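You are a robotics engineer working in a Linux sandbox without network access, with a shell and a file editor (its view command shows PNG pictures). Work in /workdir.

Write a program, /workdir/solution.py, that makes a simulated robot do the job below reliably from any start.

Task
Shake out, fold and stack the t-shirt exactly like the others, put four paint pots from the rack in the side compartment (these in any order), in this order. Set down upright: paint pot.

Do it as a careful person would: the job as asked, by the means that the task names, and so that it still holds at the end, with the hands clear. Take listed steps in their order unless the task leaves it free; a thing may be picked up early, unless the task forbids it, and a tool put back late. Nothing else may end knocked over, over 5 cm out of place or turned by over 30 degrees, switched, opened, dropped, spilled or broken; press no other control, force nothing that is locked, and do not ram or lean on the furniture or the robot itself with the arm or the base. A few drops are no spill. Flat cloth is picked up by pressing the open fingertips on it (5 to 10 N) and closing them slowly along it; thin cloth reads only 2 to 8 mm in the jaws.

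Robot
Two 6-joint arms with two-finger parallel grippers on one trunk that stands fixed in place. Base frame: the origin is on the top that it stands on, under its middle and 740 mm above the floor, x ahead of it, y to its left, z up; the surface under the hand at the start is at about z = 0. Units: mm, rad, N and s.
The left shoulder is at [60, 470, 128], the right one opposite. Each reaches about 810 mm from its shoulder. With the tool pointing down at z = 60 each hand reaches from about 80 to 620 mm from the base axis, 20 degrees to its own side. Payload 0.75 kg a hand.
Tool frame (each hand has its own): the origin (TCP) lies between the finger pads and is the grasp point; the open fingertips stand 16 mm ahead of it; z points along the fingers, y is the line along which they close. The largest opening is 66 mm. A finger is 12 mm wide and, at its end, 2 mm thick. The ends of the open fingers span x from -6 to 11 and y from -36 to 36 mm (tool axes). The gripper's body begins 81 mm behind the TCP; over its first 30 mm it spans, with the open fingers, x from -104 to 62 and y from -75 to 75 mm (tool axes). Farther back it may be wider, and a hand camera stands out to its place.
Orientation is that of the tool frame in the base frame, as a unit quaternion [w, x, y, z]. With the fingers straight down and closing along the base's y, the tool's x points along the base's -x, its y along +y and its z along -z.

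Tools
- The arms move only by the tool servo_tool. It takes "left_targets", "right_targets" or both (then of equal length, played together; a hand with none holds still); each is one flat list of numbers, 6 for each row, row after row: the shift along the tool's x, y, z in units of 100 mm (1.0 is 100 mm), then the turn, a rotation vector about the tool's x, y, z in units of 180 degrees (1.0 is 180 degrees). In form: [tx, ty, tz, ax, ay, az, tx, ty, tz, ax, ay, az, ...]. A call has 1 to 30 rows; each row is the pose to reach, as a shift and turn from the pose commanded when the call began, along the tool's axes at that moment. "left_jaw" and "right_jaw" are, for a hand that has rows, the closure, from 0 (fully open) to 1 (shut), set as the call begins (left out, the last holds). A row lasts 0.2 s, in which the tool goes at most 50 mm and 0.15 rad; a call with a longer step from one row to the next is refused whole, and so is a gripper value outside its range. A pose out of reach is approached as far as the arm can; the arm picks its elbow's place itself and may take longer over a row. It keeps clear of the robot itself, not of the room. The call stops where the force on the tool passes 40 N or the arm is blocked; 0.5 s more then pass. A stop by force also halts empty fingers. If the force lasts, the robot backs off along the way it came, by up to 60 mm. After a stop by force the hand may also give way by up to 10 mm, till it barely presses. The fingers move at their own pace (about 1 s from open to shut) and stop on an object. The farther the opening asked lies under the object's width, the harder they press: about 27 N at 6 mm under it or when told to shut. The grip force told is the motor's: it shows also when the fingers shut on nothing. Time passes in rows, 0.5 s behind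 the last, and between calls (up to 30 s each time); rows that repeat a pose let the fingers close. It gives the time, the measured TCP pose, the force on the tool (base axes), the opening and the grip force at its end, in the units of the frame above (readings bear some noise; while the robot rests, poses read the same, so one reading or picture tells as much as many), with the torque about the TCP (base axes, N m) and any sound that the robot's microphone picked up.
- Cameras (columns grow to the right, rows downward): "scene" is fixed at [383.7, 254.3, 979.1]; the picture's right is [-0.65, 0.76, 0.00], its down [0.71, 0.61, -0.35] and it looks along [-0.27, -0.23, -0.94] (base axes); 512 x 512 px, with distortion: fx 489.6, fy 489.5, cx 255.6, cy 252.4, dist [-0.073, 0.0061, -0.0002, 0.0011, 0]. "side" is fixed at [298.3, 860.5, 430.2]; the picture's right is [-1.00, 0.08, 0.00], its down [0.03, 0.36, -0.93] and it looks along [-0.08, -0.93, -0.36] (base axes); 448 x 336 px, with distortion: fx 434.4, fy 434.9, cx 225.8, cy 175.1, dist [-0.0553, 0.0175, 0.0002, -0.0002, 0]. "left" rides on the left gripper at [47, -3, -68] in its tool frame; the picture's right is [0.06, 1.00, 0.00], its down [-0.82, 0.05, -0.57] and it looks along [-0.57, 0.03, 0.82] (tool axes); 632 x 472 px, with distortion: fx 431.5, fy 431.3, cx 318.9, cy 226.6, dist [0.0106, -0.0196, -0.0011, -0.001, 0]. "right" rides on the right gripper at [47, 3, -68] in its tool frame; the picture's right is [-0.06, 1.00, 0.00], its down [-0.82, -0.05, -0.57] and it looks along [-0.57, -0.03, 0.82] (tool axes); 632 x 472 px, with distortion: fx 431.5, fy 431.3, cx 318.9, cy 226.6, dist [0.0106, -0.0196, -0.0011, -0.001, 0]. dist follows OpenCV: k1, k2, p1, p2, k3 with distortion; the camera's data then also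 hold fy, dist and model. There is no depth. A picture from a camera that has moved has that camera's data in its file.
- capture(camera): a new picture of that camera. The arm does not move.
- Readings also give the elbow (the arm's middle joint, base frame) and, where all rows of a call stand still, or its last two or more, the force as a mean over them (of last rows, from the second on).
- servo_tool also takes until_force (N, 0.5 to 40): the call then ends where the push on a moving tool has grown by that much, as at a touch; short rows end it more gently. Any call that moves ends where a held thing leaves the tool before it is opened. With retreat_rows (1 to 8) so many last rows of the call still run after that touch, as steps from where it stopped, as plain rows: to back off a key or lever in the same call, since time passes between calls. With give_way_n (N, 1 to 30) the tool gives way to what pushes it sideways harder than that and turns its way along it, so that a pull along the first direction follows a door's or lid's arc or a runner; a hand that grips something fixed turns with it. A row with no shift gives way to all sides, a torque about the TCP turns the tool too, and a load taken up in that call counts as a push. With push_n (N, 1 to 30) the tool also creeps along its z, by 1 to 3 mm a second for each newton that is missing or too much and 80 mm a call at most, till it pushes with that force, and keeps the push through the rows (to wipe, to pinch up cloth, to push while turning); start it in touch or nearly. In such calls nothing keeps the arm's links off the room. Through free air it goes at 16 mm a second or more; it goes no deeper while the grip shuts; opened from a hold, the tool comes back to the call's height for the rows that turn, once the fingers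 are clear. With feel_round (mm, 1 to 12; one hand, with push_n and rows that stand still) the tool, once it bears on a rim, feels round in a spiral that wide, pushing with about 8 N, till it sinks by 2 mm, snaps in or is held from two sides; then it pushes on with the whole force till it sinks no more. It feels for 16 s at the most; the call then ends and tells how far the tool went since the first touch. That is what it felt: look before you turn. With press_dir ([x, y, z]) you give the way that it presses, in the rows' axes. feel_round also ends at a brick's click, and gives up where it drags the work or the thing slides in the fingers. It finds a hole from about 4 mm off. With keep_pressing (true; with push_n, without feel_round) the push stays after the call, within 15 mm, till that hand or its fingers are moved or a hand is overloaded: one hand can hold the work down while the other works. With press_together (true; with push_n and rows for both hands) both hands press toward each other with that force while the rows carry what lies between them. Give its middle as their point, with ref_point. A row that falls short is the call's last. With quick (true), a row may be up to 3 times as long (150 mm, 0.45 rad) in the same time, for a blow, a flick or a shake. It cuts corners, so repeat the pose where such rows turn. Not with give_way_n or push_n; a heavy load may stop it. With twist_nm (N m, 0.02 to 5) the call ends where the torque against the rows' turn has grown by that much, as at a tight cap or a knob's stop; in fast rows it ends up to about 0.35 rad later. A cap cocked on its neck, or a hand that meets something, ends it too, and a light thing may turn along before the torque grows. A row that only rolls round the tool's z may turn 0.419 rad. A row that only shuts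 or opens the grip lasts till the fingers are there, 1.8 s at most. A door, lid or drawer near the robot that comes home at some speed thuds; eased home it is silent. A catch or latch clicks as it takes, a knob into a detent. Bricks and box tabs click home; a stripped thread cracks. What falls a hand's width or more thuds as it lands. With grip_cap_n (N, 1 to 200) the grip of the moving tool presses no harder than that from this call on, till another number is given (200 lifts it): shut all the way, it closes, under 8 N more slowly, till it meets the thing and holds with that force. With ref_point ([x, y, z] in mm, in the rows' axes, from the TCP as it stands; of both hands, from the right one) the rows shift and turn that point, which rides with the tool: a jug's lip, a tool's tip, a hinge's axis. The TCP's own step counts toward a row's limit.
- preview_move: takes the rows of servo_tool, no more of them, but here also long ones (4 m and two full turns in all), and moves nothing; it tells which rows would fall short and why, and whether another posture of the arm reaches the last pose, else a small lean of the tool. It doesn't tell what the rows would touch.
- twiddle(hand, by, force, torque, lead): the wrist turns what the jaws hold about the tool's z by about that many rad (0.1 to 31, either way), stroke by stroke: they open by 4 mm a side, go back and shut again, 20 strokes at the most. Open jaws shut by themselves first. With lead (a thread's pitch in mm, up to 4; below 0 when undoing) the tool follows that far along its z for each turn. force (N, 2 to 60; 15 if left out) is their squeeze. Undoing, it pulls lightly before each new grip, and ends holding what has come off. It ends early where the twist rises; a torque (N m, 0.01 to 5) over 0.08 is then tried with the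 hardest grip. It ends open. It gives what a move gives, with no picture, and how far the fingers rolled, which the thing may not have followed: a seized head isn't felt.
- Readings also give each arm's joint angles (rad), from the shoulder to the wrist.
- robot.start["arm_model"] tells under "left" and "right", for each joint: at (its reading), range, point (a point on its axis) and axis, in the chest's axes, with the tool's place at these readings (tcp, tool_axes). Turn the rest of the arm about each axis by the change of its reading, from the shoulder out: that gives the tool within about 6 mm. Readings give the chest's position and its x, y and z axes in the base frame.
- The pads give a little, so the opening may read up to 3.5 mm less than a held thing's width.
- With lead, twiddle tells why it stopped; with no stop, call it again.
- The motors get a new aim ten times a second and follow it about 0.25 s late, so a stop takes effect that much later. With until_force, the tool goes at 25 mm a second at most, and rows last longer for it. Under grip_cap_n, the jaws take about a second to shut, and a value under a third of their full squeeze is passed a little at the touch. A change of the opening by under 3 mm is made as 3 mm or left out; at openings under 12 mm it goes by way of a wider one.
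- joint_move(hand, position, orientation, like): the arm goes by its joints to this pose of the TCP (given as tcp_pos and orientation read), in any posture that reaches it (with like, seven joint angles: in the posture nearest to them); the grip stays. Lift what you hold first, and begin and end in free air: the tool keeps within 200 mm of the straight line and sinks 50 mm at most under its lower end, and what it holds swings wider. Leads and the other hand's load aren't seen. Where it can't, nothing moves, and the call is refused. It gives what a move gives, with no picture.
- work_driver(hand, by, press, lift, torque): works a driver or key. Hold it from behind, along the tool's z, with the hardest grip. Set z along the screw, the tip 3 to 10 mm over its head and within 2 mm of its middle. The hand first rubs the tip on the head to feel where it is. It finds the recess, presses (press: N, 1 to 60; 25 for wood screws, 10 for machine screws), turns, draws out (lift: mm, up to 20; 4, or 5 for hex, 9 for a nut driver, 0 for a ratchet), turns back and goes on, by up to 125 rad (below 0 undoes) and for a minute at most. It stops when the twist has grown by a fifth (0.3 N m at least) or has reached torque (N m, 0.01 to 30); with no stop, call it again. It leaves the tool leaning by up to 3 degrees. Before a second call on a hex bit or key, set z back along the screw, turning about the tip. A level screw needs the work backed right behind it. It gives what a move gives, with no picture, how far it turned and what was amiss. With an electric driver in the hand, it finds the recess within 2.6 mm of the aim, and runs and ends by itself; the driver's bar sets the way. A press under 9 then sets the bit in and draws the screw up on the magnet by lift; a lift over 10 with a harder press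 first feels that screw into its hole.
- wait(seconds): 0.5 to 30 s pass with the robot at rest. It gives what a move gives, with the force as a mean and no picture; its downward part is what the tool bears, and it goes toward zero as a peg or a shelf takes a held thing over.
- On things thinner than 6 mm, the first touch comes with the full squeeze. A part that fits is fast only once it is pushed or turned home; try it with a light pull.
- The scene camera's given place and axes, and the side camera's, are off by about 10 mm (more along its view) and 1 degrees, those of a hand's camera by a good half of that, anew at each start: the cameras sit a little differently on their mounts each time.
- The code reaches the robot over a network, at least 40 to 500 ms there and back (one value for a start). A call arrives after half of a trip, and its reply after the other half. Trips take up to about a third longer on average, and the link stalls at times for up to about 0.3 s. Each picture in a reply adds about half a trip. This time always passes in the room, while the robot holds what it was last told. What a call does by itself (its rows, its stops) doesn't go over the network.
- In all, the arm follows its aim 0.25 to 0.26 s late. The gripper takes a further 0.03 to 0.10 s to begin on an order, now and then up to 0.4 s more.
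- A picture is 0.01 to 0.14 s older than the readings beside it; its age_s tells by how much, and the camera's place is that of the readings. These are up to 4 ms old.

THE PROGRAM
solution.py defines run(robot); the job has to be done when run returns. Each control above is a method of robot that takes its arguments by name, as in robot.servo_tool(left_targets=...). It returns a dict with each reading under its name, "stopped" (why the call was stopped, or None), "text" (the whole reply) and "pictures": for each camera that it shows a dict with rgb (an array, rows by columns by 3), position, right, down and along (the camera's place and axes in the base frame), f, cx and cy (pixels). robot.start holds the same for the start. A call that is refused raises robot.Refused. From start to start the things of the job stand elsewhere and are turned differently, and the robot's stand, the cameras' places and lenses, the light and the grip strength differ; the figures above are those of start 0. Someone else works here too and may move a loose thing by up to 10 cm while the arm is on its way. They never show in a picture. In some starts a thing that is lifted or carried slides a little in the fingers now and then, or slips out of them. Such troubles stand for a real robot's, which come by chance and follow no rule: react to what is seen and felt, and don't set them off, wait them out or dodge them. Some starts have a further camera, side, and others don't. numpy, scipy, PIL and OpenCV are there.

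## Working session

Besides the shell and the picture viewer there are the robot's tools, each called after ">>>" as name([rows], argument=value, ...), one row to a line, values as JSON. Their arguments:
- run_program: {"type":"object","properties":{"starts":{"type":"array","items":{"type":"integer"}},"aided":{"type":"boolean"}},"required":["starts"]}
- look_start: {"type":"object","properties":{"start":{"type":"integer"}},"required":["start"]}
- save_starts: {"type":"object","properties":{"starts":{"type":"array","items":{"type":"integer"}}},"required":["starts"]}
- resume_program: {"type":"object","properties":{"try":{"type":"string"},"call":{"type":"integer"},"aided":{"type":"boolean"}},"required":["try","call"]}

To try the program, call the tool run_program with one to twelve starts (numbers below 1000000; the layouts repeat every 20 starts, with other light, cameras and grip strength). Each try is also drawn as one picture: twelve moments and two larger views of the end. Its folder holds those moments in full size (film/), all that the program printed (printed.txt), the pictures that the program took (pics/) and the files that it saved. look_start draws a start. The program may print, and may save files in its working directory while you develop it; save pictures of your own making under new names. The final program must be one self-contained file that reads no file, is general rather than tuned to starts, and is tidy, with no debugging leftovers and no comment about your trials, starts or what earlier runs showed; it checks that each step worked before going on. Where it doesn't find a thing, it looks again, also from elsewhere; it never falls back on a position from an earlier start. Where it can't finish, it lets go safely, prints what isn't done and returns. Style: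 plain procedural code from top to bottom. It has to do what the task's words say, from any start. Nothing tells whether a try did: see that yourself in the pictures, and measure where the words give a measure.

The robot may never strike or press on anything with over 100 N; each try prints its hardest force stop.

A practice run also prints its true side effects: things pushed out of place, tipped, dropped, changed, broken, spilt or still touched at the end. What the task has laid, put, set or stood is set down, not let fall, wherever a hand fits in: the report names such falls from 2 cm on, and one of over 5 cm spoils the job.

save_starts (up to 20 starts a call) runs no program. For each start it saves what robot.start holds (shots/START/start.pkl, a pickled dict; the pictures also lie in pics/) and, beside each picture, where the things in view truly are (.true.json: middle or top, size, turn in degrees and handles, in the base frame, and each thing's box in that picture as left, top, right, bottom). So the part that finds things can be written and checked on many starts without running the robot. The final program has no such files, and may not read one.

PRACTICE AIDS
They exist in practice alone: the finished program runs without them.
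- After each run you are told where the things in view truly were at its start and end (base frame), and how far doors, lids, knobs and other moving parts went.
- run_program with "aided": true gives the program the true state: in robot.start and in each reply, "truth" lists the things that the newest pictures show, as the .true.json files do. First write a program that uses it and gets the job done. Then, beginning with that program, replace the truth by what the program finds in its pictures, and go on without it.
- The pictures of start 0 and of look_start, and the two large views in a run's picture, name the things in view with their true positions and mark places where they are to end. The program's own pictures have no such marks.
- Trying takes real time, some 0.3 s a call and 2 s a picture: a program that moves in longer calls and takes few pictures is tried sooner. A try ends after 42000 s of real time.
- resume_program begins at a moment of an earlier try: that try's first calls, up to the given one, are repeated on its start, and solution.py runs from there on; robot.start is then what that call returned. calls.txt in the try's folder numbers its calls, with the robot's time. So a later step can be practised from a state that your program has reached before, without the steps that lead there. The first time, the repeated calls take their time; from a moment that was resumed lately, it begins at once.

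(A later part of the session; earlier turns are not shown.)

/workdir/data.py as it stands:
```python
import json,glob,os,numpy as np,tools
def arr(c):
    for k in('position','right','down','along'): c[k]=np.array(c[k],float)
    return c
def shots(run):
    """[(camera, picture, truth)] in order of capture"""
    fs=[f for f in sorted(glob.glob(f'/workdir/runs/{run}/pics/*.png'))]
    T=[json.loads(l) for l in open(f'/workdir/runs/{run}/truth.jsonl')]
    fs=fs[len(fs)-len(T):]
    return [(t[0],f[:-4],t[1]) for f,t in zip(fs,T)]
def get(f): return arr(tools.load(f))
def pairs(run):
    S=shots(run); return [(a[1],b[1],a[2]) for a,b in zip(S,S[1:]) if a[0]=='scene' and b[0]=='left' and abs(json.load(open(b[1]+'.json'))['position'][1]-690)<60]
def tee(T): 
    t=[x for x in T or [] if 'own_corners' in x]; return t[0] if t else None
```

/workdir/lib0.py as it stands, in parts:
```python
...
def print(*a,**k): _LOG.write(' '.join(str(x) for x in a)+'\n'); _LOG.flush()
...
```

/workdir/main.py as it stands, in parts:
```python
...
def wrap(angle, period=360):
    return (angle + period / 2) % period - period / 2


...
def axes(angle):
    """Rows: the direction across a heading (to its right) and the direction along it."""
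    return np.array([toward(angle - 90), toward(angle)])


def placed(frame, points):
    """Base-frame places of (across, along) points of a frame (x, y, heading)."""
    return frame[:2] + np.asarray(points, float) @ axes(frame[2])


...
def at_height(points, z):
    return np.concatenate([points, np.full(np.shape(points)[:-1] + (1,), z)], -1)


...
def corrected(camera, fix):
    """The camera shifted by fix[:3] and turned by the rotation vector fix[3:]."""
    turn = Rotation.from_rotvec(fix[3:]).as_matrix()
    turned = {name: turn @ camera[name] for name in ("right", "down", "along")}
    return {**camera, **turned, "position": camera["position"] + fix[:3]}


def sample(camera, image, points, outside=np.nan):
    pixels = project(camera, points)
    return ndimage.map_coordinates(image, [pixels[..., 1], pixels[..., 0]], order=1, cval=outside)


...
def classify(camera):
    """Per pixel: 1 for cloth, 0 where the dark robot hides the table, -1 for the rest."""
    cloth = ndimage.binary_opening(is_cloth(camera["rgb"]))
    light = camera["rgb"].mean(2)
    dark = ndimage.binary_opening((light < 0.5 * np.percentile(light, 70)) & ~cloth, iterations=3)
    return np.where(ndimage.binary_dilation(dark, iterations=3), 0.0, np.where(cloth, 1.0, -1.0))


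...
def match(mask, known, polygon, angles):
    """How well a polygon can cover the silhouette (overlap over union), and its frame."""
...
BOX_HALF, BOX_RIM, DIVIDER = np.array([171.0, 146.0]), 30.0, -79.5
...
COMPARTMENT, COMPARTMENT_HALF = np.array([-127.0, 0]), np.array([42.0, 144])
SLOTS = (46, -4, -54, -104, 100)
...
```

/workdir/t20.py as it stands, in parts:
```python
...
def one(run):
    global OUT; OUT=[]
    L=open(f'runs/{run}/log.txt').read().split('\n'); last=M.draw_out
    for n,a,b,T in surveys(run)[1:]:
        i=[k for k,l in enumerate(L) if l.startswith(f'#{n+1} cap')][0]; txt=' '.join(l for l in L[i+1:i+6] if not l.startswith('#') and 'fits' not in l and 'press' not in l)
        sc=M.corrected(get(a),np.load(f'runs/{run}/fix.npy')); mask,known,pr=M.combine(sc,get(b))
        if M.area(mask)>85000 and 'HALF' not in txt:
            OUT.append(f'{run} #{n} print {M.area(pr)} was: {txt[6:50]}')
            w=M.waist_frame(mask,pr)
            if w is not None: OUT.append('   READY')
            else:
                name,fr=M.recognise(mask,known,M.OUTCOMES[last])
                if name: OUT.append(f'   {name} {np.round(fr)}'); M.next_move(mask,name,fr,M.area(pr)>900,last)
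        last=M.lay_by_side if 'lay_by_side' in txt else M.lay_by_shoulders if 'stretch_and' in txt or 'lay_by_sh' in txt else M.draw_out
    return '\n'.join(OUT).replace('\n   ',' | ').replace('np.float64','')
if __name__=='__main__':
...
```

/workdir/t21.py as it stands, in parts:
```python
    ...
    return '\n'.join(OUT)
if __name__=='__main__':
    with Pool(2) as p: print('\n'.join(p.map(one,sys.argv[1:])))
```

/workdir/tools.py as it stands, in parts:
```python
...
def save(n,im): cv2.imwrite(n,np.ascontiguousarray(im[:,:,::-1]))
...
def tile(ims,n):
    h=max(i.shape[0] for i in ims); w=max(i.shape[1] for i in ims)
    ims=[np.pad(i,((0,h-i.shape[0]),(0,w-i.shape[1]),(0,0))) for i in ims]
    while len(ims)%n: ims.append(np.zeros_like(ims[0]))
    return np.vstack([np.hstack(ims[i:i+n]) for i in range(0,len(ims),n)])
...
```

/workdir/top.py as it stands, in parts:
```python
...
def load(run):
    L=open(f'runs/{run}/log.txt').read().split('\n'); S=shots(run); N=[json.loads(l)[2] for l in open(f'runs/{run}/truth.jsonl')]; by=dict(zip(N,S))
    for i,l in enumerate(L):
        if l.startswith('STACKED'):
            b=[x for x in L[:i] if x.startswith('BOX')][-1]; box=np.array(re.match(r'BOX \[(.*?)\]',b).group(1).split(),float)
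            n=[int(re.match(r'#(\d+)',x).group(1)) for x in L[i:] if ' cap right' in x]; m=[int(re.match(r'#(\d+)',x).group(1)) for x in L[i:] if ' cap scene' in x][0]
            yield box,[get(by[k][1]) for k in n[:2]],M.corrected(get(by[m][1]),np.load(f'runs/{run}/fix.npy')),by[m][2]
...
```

View /workdir/v/a.png

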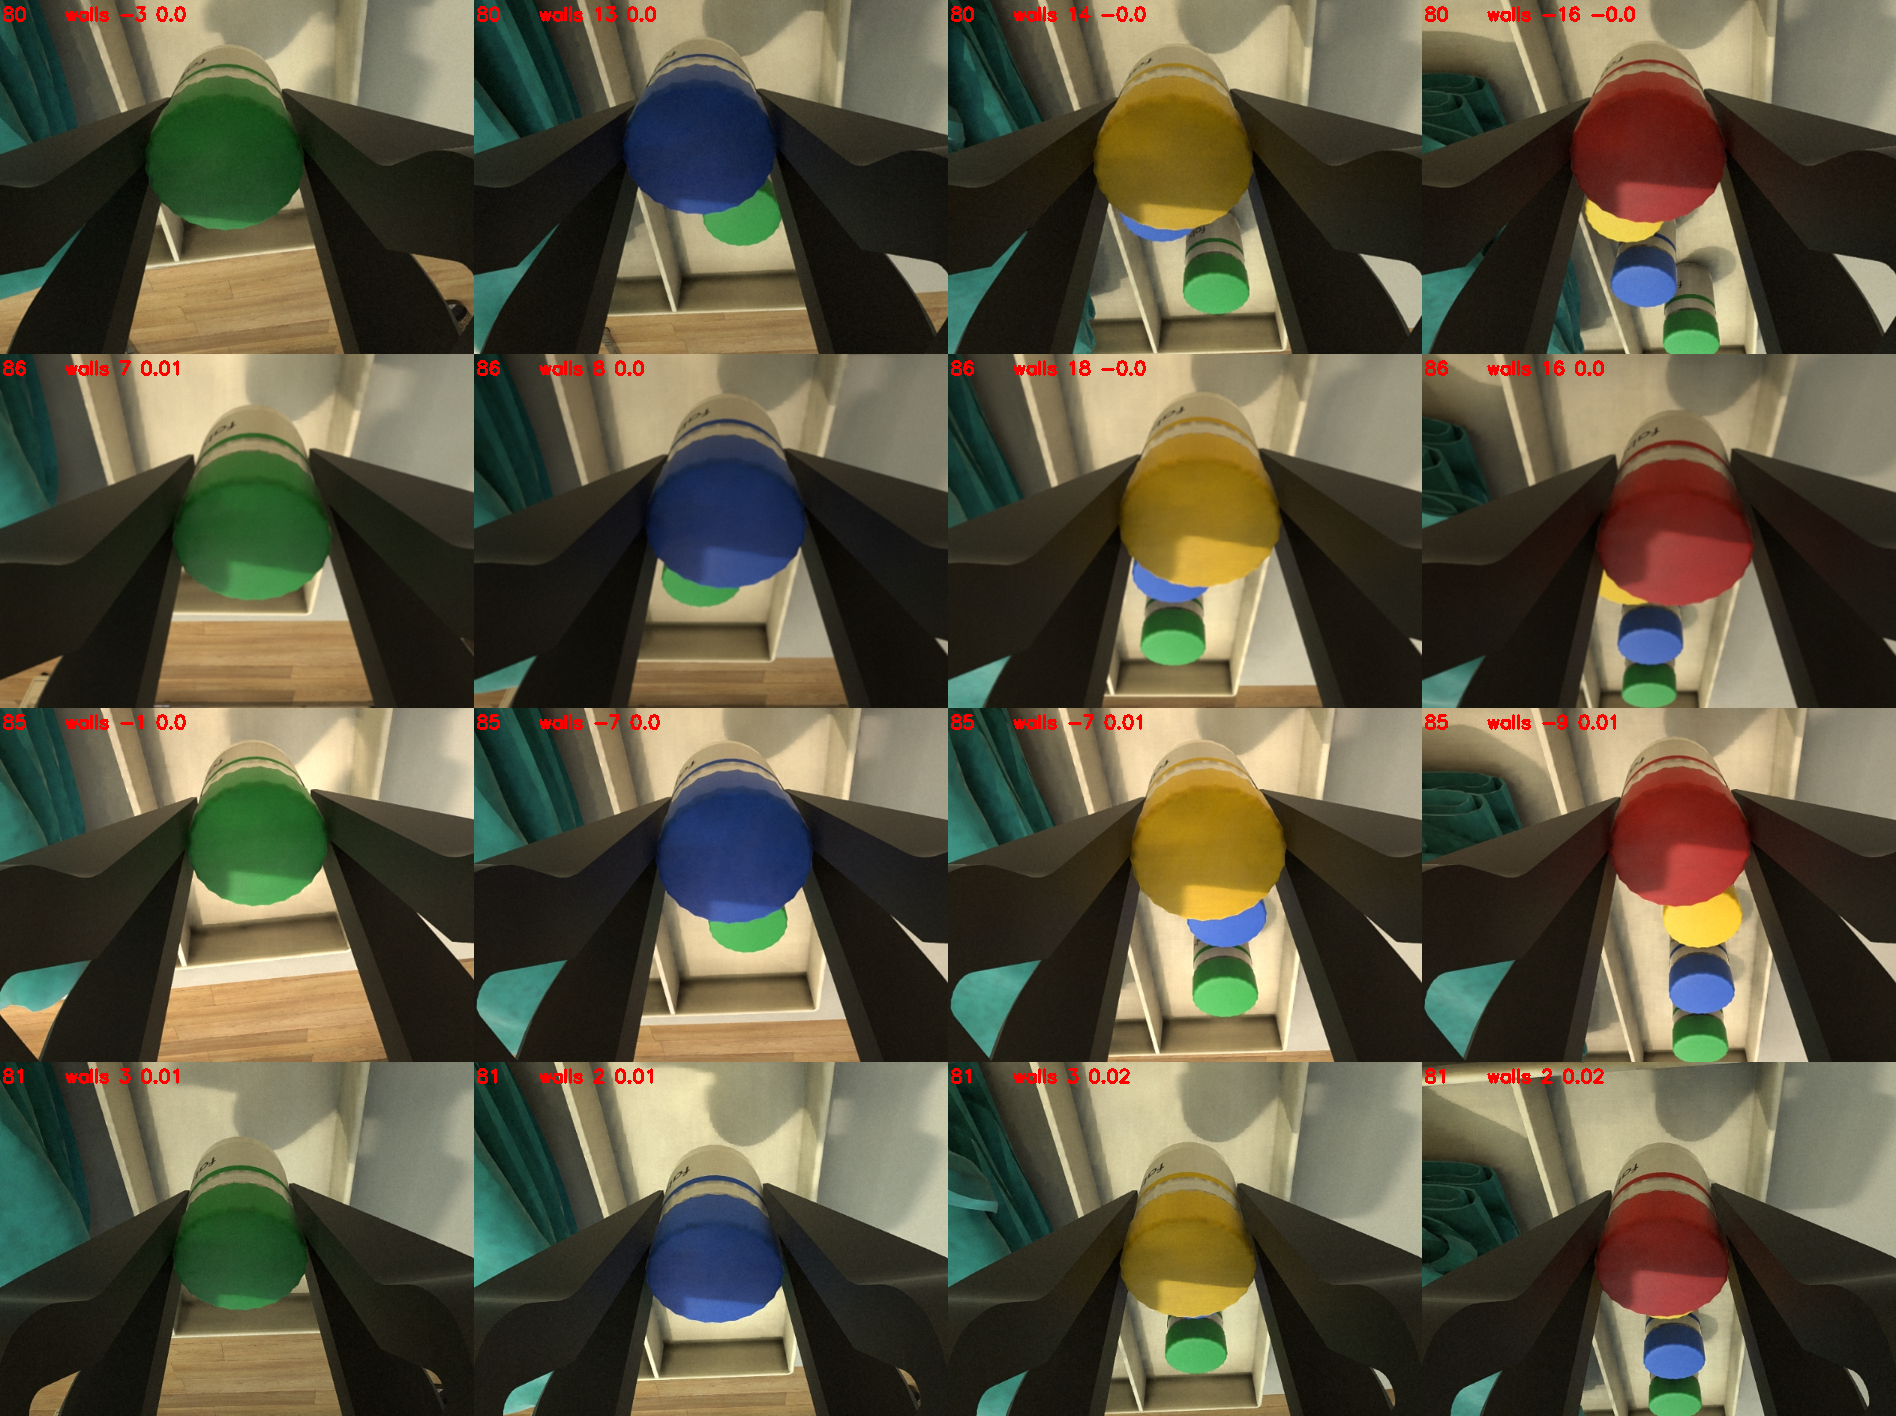

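```bash
cd /workdir; cat > t36.py <<'E'
import glob,re,json,cv2,numpy as np,pickle,main as M,os
from data import *
from scipy.spatial.transform import Rotation as Rot
D=[]
for f in sorted(glob.glob('runs/03[67]_start*/log.txt')):
    run=f.split('/')[1]; L=open(f).read().split('\n'); R=[json.loads(l) for l in open(f'runs/{run}/truth.jsonl')]; by=dict(zip([x[2] for x in R],shots(run)))
    hand=None; j=0
    for i,l in enumerate(L):
        if l.startswith('   hand'): hand=np.array(re.search(r'array\(\[(.*?)\]',l).group(1).split(','),float)
        if l.startswith('BOX'): box=np.array(re.match(r'BOX \[(.*?)\]',l).group(1).split(),float)
        if l.startswith('   walls'):
            n=int(re.match(r'#(\d+)',L[i-1]).group(1)); cam=get(by[n][1])
            # tool axes from camera axes
            C=np.array([cam['right'],cam['down'],cam['along']]).T; T0=np.array([[-0.06,1,0],[-0.82,-0.05,-0.57],[-0.57,-0.03,0.82]]).T
            turn=C@np.linalg.inv(T0); cam=M.corrected(cam,np.r_[turn@hand,0,0,0])
            T0=[T for c,T,k in R if k<n and c=='scene'][-1]; T1=[T for c,T,k in R if k>n and c=='scene'][0]
            comp=[x for x in T0 if x['name']=='side compartment']; slot=M.SLOTS[j]; j+=1
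            spot=M.placed(box,[M.COMPARTMENT[0],slot]); pot=min([np.array(x['centre'][:2]) for x in T1 if x['name']=='paint pot'],key=lambda p:np.linalg.norm(p-spot))
            c=np.array([comp[0][k] for k in comp[0] if k in('top','centre')][0][:2]); ax=M.axes(M.wrap(comp[0]['yaw'],90))[0]
            s=int(l.split()[1]); D.append(dict(run=run,cam=cam,box=box,slot=slot,old=s,need=s+(c-pot)@ax))
pickle.dump(D,open('/tmp/walls.pkl','wb')); print(len(D)); print([(d['run'][-2:],d['old'],round(d['need'])) for d in D])
E
python t36.py
cat > t37.py <<'E'
import pickle,numpy as np,main as M,time,cv2
from main import *
def wall_shift(camera, box, slot):
    light = np.log(camera["rgb"].mean(2) + 10)
    light[classify(camera) >= 0] = np.nan
    along = np.arange(-60, 11, 5)
    lines=[np.c_[across + 0 * along, along] for across in (-BOX_HALF[0] - COMPARTMENT[0], DIVIDER - COMPARTMENT[0])]
    points = np.vstack(lines); side=np.repeat([[1,0],[-1,0]],len(along),axis=0)
    def quality(trial):
        shift, turn, rise = trial
        frame = np.r_[placed(box, [COMPARTMENT[0] + shift, slot]), box[2] + turn]
        inner, on, outer = sample(camera, light, at_height(placed(frame, [points + k * side for k in (3, 0, -3)]), BOX_RIM + rise))
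        return np.nan_to_num(np.clip(on - inner, -0.1, 0.12)).mean() + np.nan_to_num(np.clip(on - outer, -0.1, 0.12)).mean()
    best=max(((s, t, r) for s in np.arange(-20, 21) for t in np.arange(-9, 10, 1.5) for r in range(-12, 13, 3)), key=quality)
    return best,quality(best)
if __name__=='__main__':
    D=pickle.load(open('/tmp/walls.pkl','rb')); E=[]; t=time.time()
    for d in D:
        b,q=wall_shift(d['cam'],d['box'],d['slot']); E.append((b[0]-d['need'],d['old']-d['need'])); print(d['run'][-2:],d['old'],round(d['need']),b,round(q,2),end=' | ' if len(E)%4 else '\n')
    E=np.array(E); print(E.mean(0),E.std(0),np.abs(E).max(0),(time.time()-t)/len(D))
E
python t37.py | sed 's/np.int64//g;s/np.float64//g;s/[()]//g'
```

```text
96
[('68', 9, 10), ('68', 10, 10), ('68', 11, 12), ('68', 13, 13), ('69', 2, 3), ('69', 2, 3), ('69', 2, 2), ('69', 0, 3), ('70', 1, 4), ('70', 0, 0), ('70', -3, 2), ('70', -3, 0), ('71', 12, 13), ('71', 9, 16), ('71', 10, 16), ('71', 11, 16), ('72', -7, -1), ('72', -8, -6), ('72', -8, -8), ('72', -8, -7), ('73', 3, 3), ('73', -3, 3), ('73', -3, 1), ('73', -4, 3), ('74', -3, 1), ('74', -2, -4), ('74', -2, -3), ('74', -3, -5), ('75', 0, 0), ('75', 1, 0), ('75', 1, 0), ('75', 0, -1), ('76', 4, 8), ('76', 4, 4), ('76', 4, 5), ('76', 5, 6), ('77', -13, -10), ('77', -13, -8), ('77', -7, -8), ('77', -6, -10), ('78', 12, 11), ('78', 13, 14), ('78', 18, 13), ('78', 20, 14), ('79', -1, 1), ('79', 8, -1), ('79', 8, 1), ('79', 8, -2), ('80', -3, 0), ('80', 13, -3), ('80', 14, -6), ('80', -16, 8), ('81', 3, 4), ('81', 2, 5), ('81', 3, 5), ('81', 2, 5), ('82', 4, 6), ('82', 5, 5), ('82', 5, 4), ('82', 5, 5), ('83', -6, -4), ('83', -4, -4), ('83', -2, -3), ('83', -2, -4), ('84', -5, -4), ('84', -5, 0), ('84', -6, -4), ('84', -7, -2), ('85', -1, 4), ('85',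 -7, 0), ('85', -7, 1), ('85', -9, 1), ('86', 7, 8), ('86', 8, 9), ('86', 18, 11), ('86', 16, 10), ('87', 7, 10), ('87', 9, 11), ('87', 11, 10), ('87', 14, 11), ('88', 9, 12), ('88', 10, 11), ('88', 10, 12), ('88', 12, 11), ('89', -3, 0), ('89', -3, -2), ('89', -3, 0), ('89', 0, -1), ('90', -2, 1), ('90', -2, -2), ('90', -8, -3), ('90', -8, -3), ('91', 6, 11), ('91', 7, 10), ('91', 7, 13), ('91', 8, 12)]
68 9 10 9, -3.0, 3 0.14 | 68 10 10 9, -1.5, 3 0.14 | 68 11 12 10, 0.0, 3 0.14 | 68 13 13 11, -3.0, 3 0.14
69 2 3 2, 0.0, 0 0.14 | 69 2 3 2, 0.0, -3 0.13 | 69 2 2 2, 1.5, -3 0.14 | 69 0 3 2, 1.5, -3 0.14
70 1 4 1, 0.0, 0 0.13 | 70 0 0 0, 1.5, 0 0.13 | 70 -3 2 0, 0.0, 0 0.13 | 70 -3 0 -1, 0.0, 0 0.13
71 12 13 11, 3.0, -3 0.12 | 71 9 16 10, 6.0, -3 0.11 | 71 10 16 12, 3.0, -3 0.12 | 71 11 16 13, 4.5, -3 0.12
72 -7 -1 -8, 4.5, 3 0.16 | 72 -8 -6 -8, 3.0, 3 0.17 | 72 -8 -8 -9, 3.0, 3 0.16 | 72 -8 -7 -9, 1.5, 3 0.17
73 3 3 1, 0.0, 6 0.12 | 73 -3 3 0, 1.5, 6 0.12 | 73 -3 1 0, 1.5, 6 0.12 | 73 -4 3 -1, 3.0, 6 0.12
74 -3 1 -2, -1.5, 0 0.14 | 74 -2 -4 -3, 0.0, -3 0.14 | 74 -2 -3 -3, 0.0, 0 0.14 | 74 -3 -5 -4, 1.5, 0 0.14
75 0 0 0, 1.5, 0 0.14 | 75 1 0 -1, 0.0, 0 0.14 | 75 1 0 -1, -1.5, 0 0.14 | 75 0 -1 -1, -3.0, 0 0.14
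76 4 8 3, 3.0, 0 0.1 | 76 4 4 4, 1.5, 0 0.13 | 76 4 5 5, 0.0, 0 0.15 | 76 5 6 5, 1.5, 0 0.14
77 -13 -10 -12, -3.0, 3 0.14 | 77 -13 -8 -12, -1.5, 3 0.13 | 77 -7 -8 -13, -3.0, 3 0.14 | 77 -6 -10 -13, -1.5, 0 0.13
78 12 11 12, -4.5, 0 0.12 | 78 13 14 12, -1.5, 0 0.14 | 78 18 13 12, -1.5, 0 0.14 | 78 20 14 13, 0.0, 0 0.13
79 -1 1 -1, -3.0, 0 0.12 | 79 8 -1 -1, -3.0, 0 0.12 | 79 8 1 -2, -4.5, 0 0.12 | 79 8 -2 -2, -3.0, 0 0.11
80 -3 0 -4, 4.5, 0 0.12 | 80 13 -3 -5, 3.0, 0 0.12 | 80 14 -6 -4, 3.0, -3 0.12 | 80 -16 8 -2, 6.0, -3 0.12
81 3 4 2, 1.5, 0 0.15 | 81 2 5 2, 1.5, 0 0.16 | 81 3 5 3, 1.5, 3 0.16 | 81 2 5 3, 1.5, 3 0.15
82 4 6 4, 0.0, 3 0.15 | 82 5 5 4, 3.0, 3 0.14 | 82 5 4 4, 0.0, 3 0.15 | 82 5 5 4, 0.0, 3 0.14
83 -6 -4 -6, -1.5, 3 0.13 | 83 -4 -4 -6, 0.0, 3 0.13 | 83 -2 -3 -7, 0.0, 3 0.13 | 83 -2 -4 -7, 0.0, 3 0.13
84 -5 -4 -4, 3.0, 3 0.1 | 84 -5 0 -3, 0.0, 3 0.1 | 84 -6 -4 -5, 3.0, 3 0.1 | 84 -7 -2 -4, 0.0, 3 0.1
85 -1 4 -1, 0.0, 0 0.12 | 85 -7 0 -2, 1.5, 0 0.12 | 85 -7 1 -1, 1.5, -3 0.11 | 85 -9 1 -1, 0.0, 0 0.12
86 7 8 6, -1.5, 6 0.12 | 86 8 9 6, -1.5, 6 0.11 | 86 18 11 7, -6.0, 6 0.11 | 86 16 10 8, -4.5, 6 0.12
87 7 10 7, -3.0, 3 0.09 | 87 9 11 8, 0.0, 0 0.1 | 87 11 10 8, 0.0, 3 0.09 | 87 14 11 9, 3.0, 3 0.09
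88 9 12 9, -1.5, 0 0.16 | 88 10 11 10, 0.0, 3 0.17 | 88 10 12 10, 0.0, 0 0.17 | 88 12 11 10, -1.5, 0 0.15
89 -3 0 -2, 1.5, -3 0.15 | 89 -3 -2 0, 0.0, -3 0.15 | 89 -3 0 0, 0.0, -3 0.15 | 89 0 -1 0, 1.5, -3 0.14
90 -2 1 -2, 1.5, 0 0.13 | 90 -2 -2 -2, 0.0, 0 0.11 | 90 -8 -3 -3, 3.0, 0 0.11 | 90 -8 -3 -3, 1.5, 0 0.15
91 6 11 5, 6.0, -3 0.12 | 91 7 10 7, 1.5, 0 0.13 | 91 7 13 8, 1.5, 0 0.13 | 91 8 12 9, 4.5, -3 0.13
[-1.9 -1.1] [1.9 5. ] [ 9.7 23.7] 0.44970350960890454
```

```bash
cd /workdir; for a in "85 94 113" "84 76 89" "89 66 95" "84 205 221" "84 339 354" "82 196 209"; do set -- $a; echo "== $1"; sed -n "/^#$2 /,/^#$3 /p" runs/037_start$1/log.txt | sed 's/| l .* | r/r/' | grep -v "fits\|body\|changed\|joint\| cap " | cut -c1-130 | awk '/^#/{ if ($0 ~ /r \[/) print; next } {print}' | head -32; done
```

```text
== 85
#95[15s] servo t=192.7  r [505  88  28] e=[ 4 -4 23] F=[ -9 -13   7] w=38.0
   press ('right', [2.8, 1.1, 5.6], 4.1) ('left', [0.4, -0.4, 1.3], 10.0)
#96[21s] servo t=193.8  r [506  90  26] e=[ 5 -2 29] F=[3 3 9] w=38.0
   press ('right', [3.8, 2.8, 4.4], 6.2) ('left', [0.5, -0.6, 1.2], 11.9)
#97[37s] servo t=195.4  r [511  86  25] e=[10 -5 27] F=[3 1 9] w=1.2
   MISSED {'right': 1.2}
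#98[32s] servo t=196.8  r [497  98  25] e=[-4  6 27] F=[ 4  7 10] w=37.9
#99[31s] servo t=198.3  r [497  86  84] e=[ -5  -1 -18] F=[ 0  0 -5] w=43.9
#100[25s] servo t=199.6  r [499  87  55] e=[-4  0 11] F=[0 3 3] w=43.9
#101[24s] servo t=200.8  r [502  89  22] e=[-4  2 17] F=[0 1 5] w=43.9
   press ('right', [-0.4, 1.6, -0.1], 1.7)
#102[21s] servo t=201.8  r [504  91  21] e=[-2  4 26] F=[ 1  3 10] w=44.0
   press ('right', [1.5, 3.5, -0.7], 6.2)
#103[39s] servo t=203.7  r [499  96  21] e=[-8  9 26] F=[ 0  1 10] w=2.6
   side hold 160 332
#104[83s] servo t=208.2  r [310 118 526] e=[10 14 -9] F=[ 5 12  6] w=2.4
#105[44s] servo t=210.7  r [304 111 540] e=[4 6 5] F=[ -6 -17 -12] w=2.4
#106[41s] servo t=213.2  r [508  14 518] e=[3 6 3] F=[-13 -12 -11] w=2.3
#107[100s] servo t=218.6  r [ 77 248  43] e=[ 2 -4  7] F=[  0 -10   2] w=2.3
#108[28s] servo t=220.3  r [ 76 248  42] e=[ 1 -4  6] F=[ -1 -16   1] w=42.2
#109[22s] servo t=221.9  r [ 75 229 161] e=[  0   1 -11] F=[ 0 18  2] w=42.2
#110[3s] servo t=226.1  r [ 279 -429  276] e=[-1  1 -4] F=[-3  0 -6] w=66.0
== 84
#77[31s] servo t=163.4  r [501  94  25] e=[ 1  0 21] F=[2 2 7] w=38.2
   press ('right', [2.1, 0.9, 3.4], 4.8) ('left', [0.9, -0.8, 3.4], 13.8)
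#78[24s] servo t=164.5  r [502  95  25] e=[ 2  1 26] F=[ -8 -12  10] w=38.0
   press ('right', [2.8, 1.9, 3.1], 7.5) ('left', [1.1, -1.0, 3.3], 16.0)
#79[55s] servo t=166.9  r [500  98  25] e=[ 0  4 26] F=[ -6 -10   7] w=4.0
   side hold 161 311
#80[98s] servo t=171.5  r [308 119 526] e=[ 8 14 -9] F=[ 1  0 -5] w=3.8
#81[52s] servo t=174.2  r [303 109 537] e=[3 4 2] F=[ -6 -15 -12] w=3.8
#82[55s] servo t=176.7  r [507   9 522] e=[2 6 7] F=[-10 -12 -10] w=3.8
#83[107s] servo t=182.4  r [ 79 245  41] e=[ 4 -3  5] F=[  0 -22   0] w=3.8
#84[25s] servo t=183.9  r [ 79 247  42] e=[ 4 -1  6] F=[  0 -12   1] w=41.8
#85[22s] servo t=185.7  r [ 79 224 161] e=[  4  -1 -11] F=[ 1 19  1] w=41.8
#86[3s] servo t=189.9  r [ 280 -431  277] e=[ 0 -1 -3] F=[-4  0 -6] w=65.7
== 89
#67[13s] servo t=139.8  r [476 120  18] e=[ 1 -4 12] F=[1 0 4] w=37.6
   press ('right', [0.1, 0.5, -3.6], 0.6) ('left', [-0.4, -1.0, 0.6], 11.3)
#68[25s] servo t=140.8  r [477 121  18] e=[ 2 -2 22] F=[-4 -5 10] w=37.6
   press ('right', [1.2, 2.3, -3.4], 6.5) ('left', [-0.4, -0.9, 0.6], 11.7)
#69[148s] servo t=146.6  r [488 115  17] e=[12 -8 22] F=[ -4 -11   7] w=1.7
   MISSED {'right': 1.7}
#70[35s] servo t=148.0  r [472 126  18] e=[-3  3 22] F=[-5 -5  9] w=37.6
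#71[35s] servo t=149.5  r [472 116  87] e=[ -4  -3 -15] F=[ 0  0 -5] w=43.5
#72[32s] servo t=150.8  r [474 119  54] e=[-2  0 10] F=[0 2 3] w=43.5
#73[31s] servo t=152.1  r [474 119  20] e=[-4  0 14] F=[-2 -2  5] w=43.5
   press ('right', [-1.7, -0.4, -2.2], 2.4)
#74[25s] servo t=153.0  r [476 120  19] e=[-2  1 23] F=[0 0 7] w=43.3
   press ('right', [-0.2, 1.3, -2.9], 4.5)
#75[26s] servo t=154.0  r [477 121  19] e=[-1  2 29] F=[-1 -1 10] w=43.3
   press ('right', [0.5, 2.1, -2.8], 7.3)
#76[40s] servo t=155.6  r [494 110  18] e=[16 -9 28] F=[ 1 -2 10] w=1.9
   MISSED {'right': 1.9}
#77[38s] servo t=157.1  r [479 121  19] e=[ 1  2 29] F=[-3 -5 10] w=37.6
#78[32s] servo t=158.4  r [473 119  85] e=[ -3   0 -16] F=[ 0  2 -4] w=43.7
#79[27s] servo t=159.7  r [474 118  54] e=[-2 -1 10] F=[0 0 3] w=43.7
#80[27s] servo t=160.8  r [474 119  18] e=[-4 -1 13] F=[0 2 4] w=43.7
   press ('right', [-2.1, -0.0, -3.3], 0.5)
#81[24s] servo t=161.8  r [476 121  19] e=[-3  1 23] F=[-3 -3  8] w=43.5
   press ('right', [-0.6, 1.8, -3.0], 5.1)
#82[22s] servo t=162.8  r [476 122  19] e=[-2  2 28] F=[ -8 -10  12] w=43.5
   press ('right', [0.2, 2.5, -2.9], 9.3)
#83[135s] servo t=168.5  r [489 114  18] e=[11 -6 27] F=[-2 -6  9] w=2.5
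#84[99s] servo t=174.2  r [166 174 488] e=[ 1 13 -7] F=[ 2 11  4] w=2.5
#85[14s] servo t=175.2  r [166 174 489] e=[ 1 13 -6] F=[2 8 2] w=2.5
#86[14s] servo t=176.1  r [166 174 489] e=[ 1 13 -6] F=[2 7 2] w=2.3
   stretch 375 415 [3.8 3.3]
#87[15s] servo t=177.1  r [166 174 489] e=[ 1 13 -6] F=[2 7 2] w=2.3
== 84
   far end [133.4 181. ] 482 655
#206[68s] servo t=466.4  r [132 176  53] e=[-1 -2  9] F=[ 0 -1  2] w=38.0
#207[17s] servo t=467.8  r [132 178  24] e=[-1 -1 16] F=[ -1 -19   5] w=38.2
   press ('right', [-0.5, 0.6, 2.6], 3.4)
#208[17s] servo t=469.0  r [133 181  24] e=[-1  2 23] F=[0 1 8] w=38.0
   press ('right', [0.0, 3.6, 2.5], 6.3)
#209[26s] servo t=470.8  r [130 183  24] e=[-4  4 23] F=[0 3 8] w=4.9
#210[44s] servo t=473.9  r [148  85 415] e=[-2 10 -5] F=[ 1 17 11] w=4.7
#211[11s] servo t=475.0  r [148  85 416] e=[-2 10 -4] F=[ 1 16 10] w=4.7
#212[12s] servo t=476.1  r [148  85 416] e=[-2 10 -4] F=[ 1 16  9] w=4.7
   stretch 489 529 [4.7 5. ]
#213[10s] servo t=477.2  r [148  85 416] e=[-2 10 -4] F=[ 1 14  9] w=4.7
#214[25s] servo t=479.4  r [148  78 424] e=[-2  3  4] F=[ -2 -14 -14] w=4.7
#215[40s] servo t=483.1  r [498  90  47] e=[-6 -2  5] F=[ -9 -11   1] w=4.3
#216[19s] servo t=484.7  r [499  90  47] e=[-5 -2  5] F=[-3 -3  1] w=42.5
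#217[18s] servo t=486.4  r [488  77 161] e=[ -1   3 -17] F=[ 5  7 -1] w=42.5
#218[4s] servo t=490.5  r [ 281 -431  278] e=[ 1 -1 -2] F=[5 1 4] w=66.1
== 84
#340[7s] servo t=765.0  r [477 121  25] e=[ 0 -4 18] F=[-6 -9  6] w=38.0
   press ('right', [0.8, -0.1, 3.5], 3.0) ('left', [-0.6, -1.9, 2.6], 17.2)
#341[14s] servo t=766.2  r [478 123  25] e=[ 1 -1 26] F=[ -8 -12   9] w=38.0
   press ('right', [2.1, 2.0, 3.1], 6.1) ('left', [-0.6, -1.9, 2.5], 17.9)
#342[25s] servo t=767.9  r [467 132  25] e=[-10   8  26] F=[-10 -11   9] w=2.3
#343[60s] servo t=773.5  r [164 163 495] e=[-1  8  0] F=[ -1 -10  -7] w=2.3
#344[10s] servo t=774.6  r [165 163 496] e=[0 8 2] F=[ 0 -3 -3] w=2.3
#345[9s] servo t=775.6  r [165 163 496] e=[0 8 2] F=[ 1 -1 -1] w=2.3
   stretch 372 412 [6.  6.6]
#346[9s] servo t=776.7  r [165 164 496] e=[0 8 1] F=[ 0 -2 -2] w=2.3
#347[19s] servo t=778.9  r [168 164 497] e=[3 9 2] F=[ -1 -16 -14] w=2.3
#348[33s] servo t=782.9  r [495  90  49] e=[-7 -1  4] F=[-12 -14   0] w=2.3
#349[17s] servo t=784.5  r [499  88  49] e=[-3 -2  4] F=[0 0 1] w=42.3
#350[7s] servo t=786.2  r [488  75 171] e=[  0   3 -11] F=[14 19  3] w=42.3
#351[2s] servo t=789.9  r [ 283 -428  282] e=[3 2 2] F=[5 2 4] w=66.1
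== 82
#197[10s] servo t=370.7  r [500  61  23] e=[ 1 -3 18] F=[2 1 6] w=38.0
   press ('right', [2.2, 0.2, 1.1], 4.5) ('left', [0.7, -0.8, -0.1], 8.3)
#198[19s] servo t=371.6  r [501  62  22] e=[ 2 -2 22] F=[-2 -2  7] w=38.0
   press ('right', [2.9, 1.2, -0.1], 6.0) ('left', [0.7, -1.0, -0.2], 9.4)
#199[42s] servo t=373.3  r [507  57  20] e=[ 8 -7 20] F=[0 0 7] w=4.0
   side hold 161 326
#200[90s] servo t=377.7  r [308 120 524] e=[  8  14 -11] F=[3 6 0] w=3.6
#201[41s] servo t=380.1  r [304 112 540] e=[4 7 5] F=[ -5 -15 -12] w=3.6
#202[41s] servo t=382.8  r [508  -8 520] e=[3 4 5] F=[-9 -8 -6] w=3.6
#203[97s] servo t=388.2  r [ 76 228  41] e=[ 0 -5  5] F=[  0 -21   0] w=3.3
#204[35s] servo t=390.4  r [ 76 228  40] e=[ 1 -5  4] F=[ 0 12  1] w=42.2
#205[7s] servo t=391.9  r [ 76 212 162] e=[  2   0 -12] F=[ 0  0 -3] w=42.2
#206[3s] servo t=395.9  r [ 277 -429  276] e=[-3  1 -4] F=[-2  0 -5] w=66.0
```

```bash
cd /workdir; ls runs/037_start85/film; python - <<'E'
import cv2,glob,numpy as np
from tools import tile,save
ims=[]
for s in (80,84,85,86,88,83):
    f=sorted(glob.glob(f'runs/037_start{s}/film/*'))
    for x in f[-2:]:
        im=cv2.imread(x)[...,::-1].copy(); print(x,im.shape); im=cv2.resize(im,(640,480)); cv2.putText(im,str(s),(2,20),0,.7,(255,0,0),2); ims.append(im)
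save('v/a.png',tile(ims,4))
E
```

```text
00_0s.png
01_104s.png
02_304s.png
03_466s.png
04_661s.png
05_758s.png
06_869s.png
07_987s.png
08_1109s.png
09_1197s.png
10_1262s.png
11_1311s.png
runs/037_start80/film/10_827s.png (400, 640, 3)
runs/037_start80/film/11_869s.png (400, 640, 3)
runs/037_start84/film/10_960s.png (400, 640, 3)
runs/037_start84/film/11_1040s.png (400, 640, 3)
runs/037_start85/film/10_1262s.png (400, 640, 3)
runs/037_start85/film/11_1311s.png (400, 640, 3)
runs/037_start86/film/10_838s.png (400, 640, 3)
runs/037_start86/film/11_885s.png (400, 640, 3)
runs/037_start88/film/10_702s.png (400, 640, 3)
runs/037_start88/film/11_740s.png (400, 640, 3)
runs/037_start83/film/10_1257s.png (400, 640, 3)
runs/037_start83/film/11_1284s.png (400, 640, 3)
```

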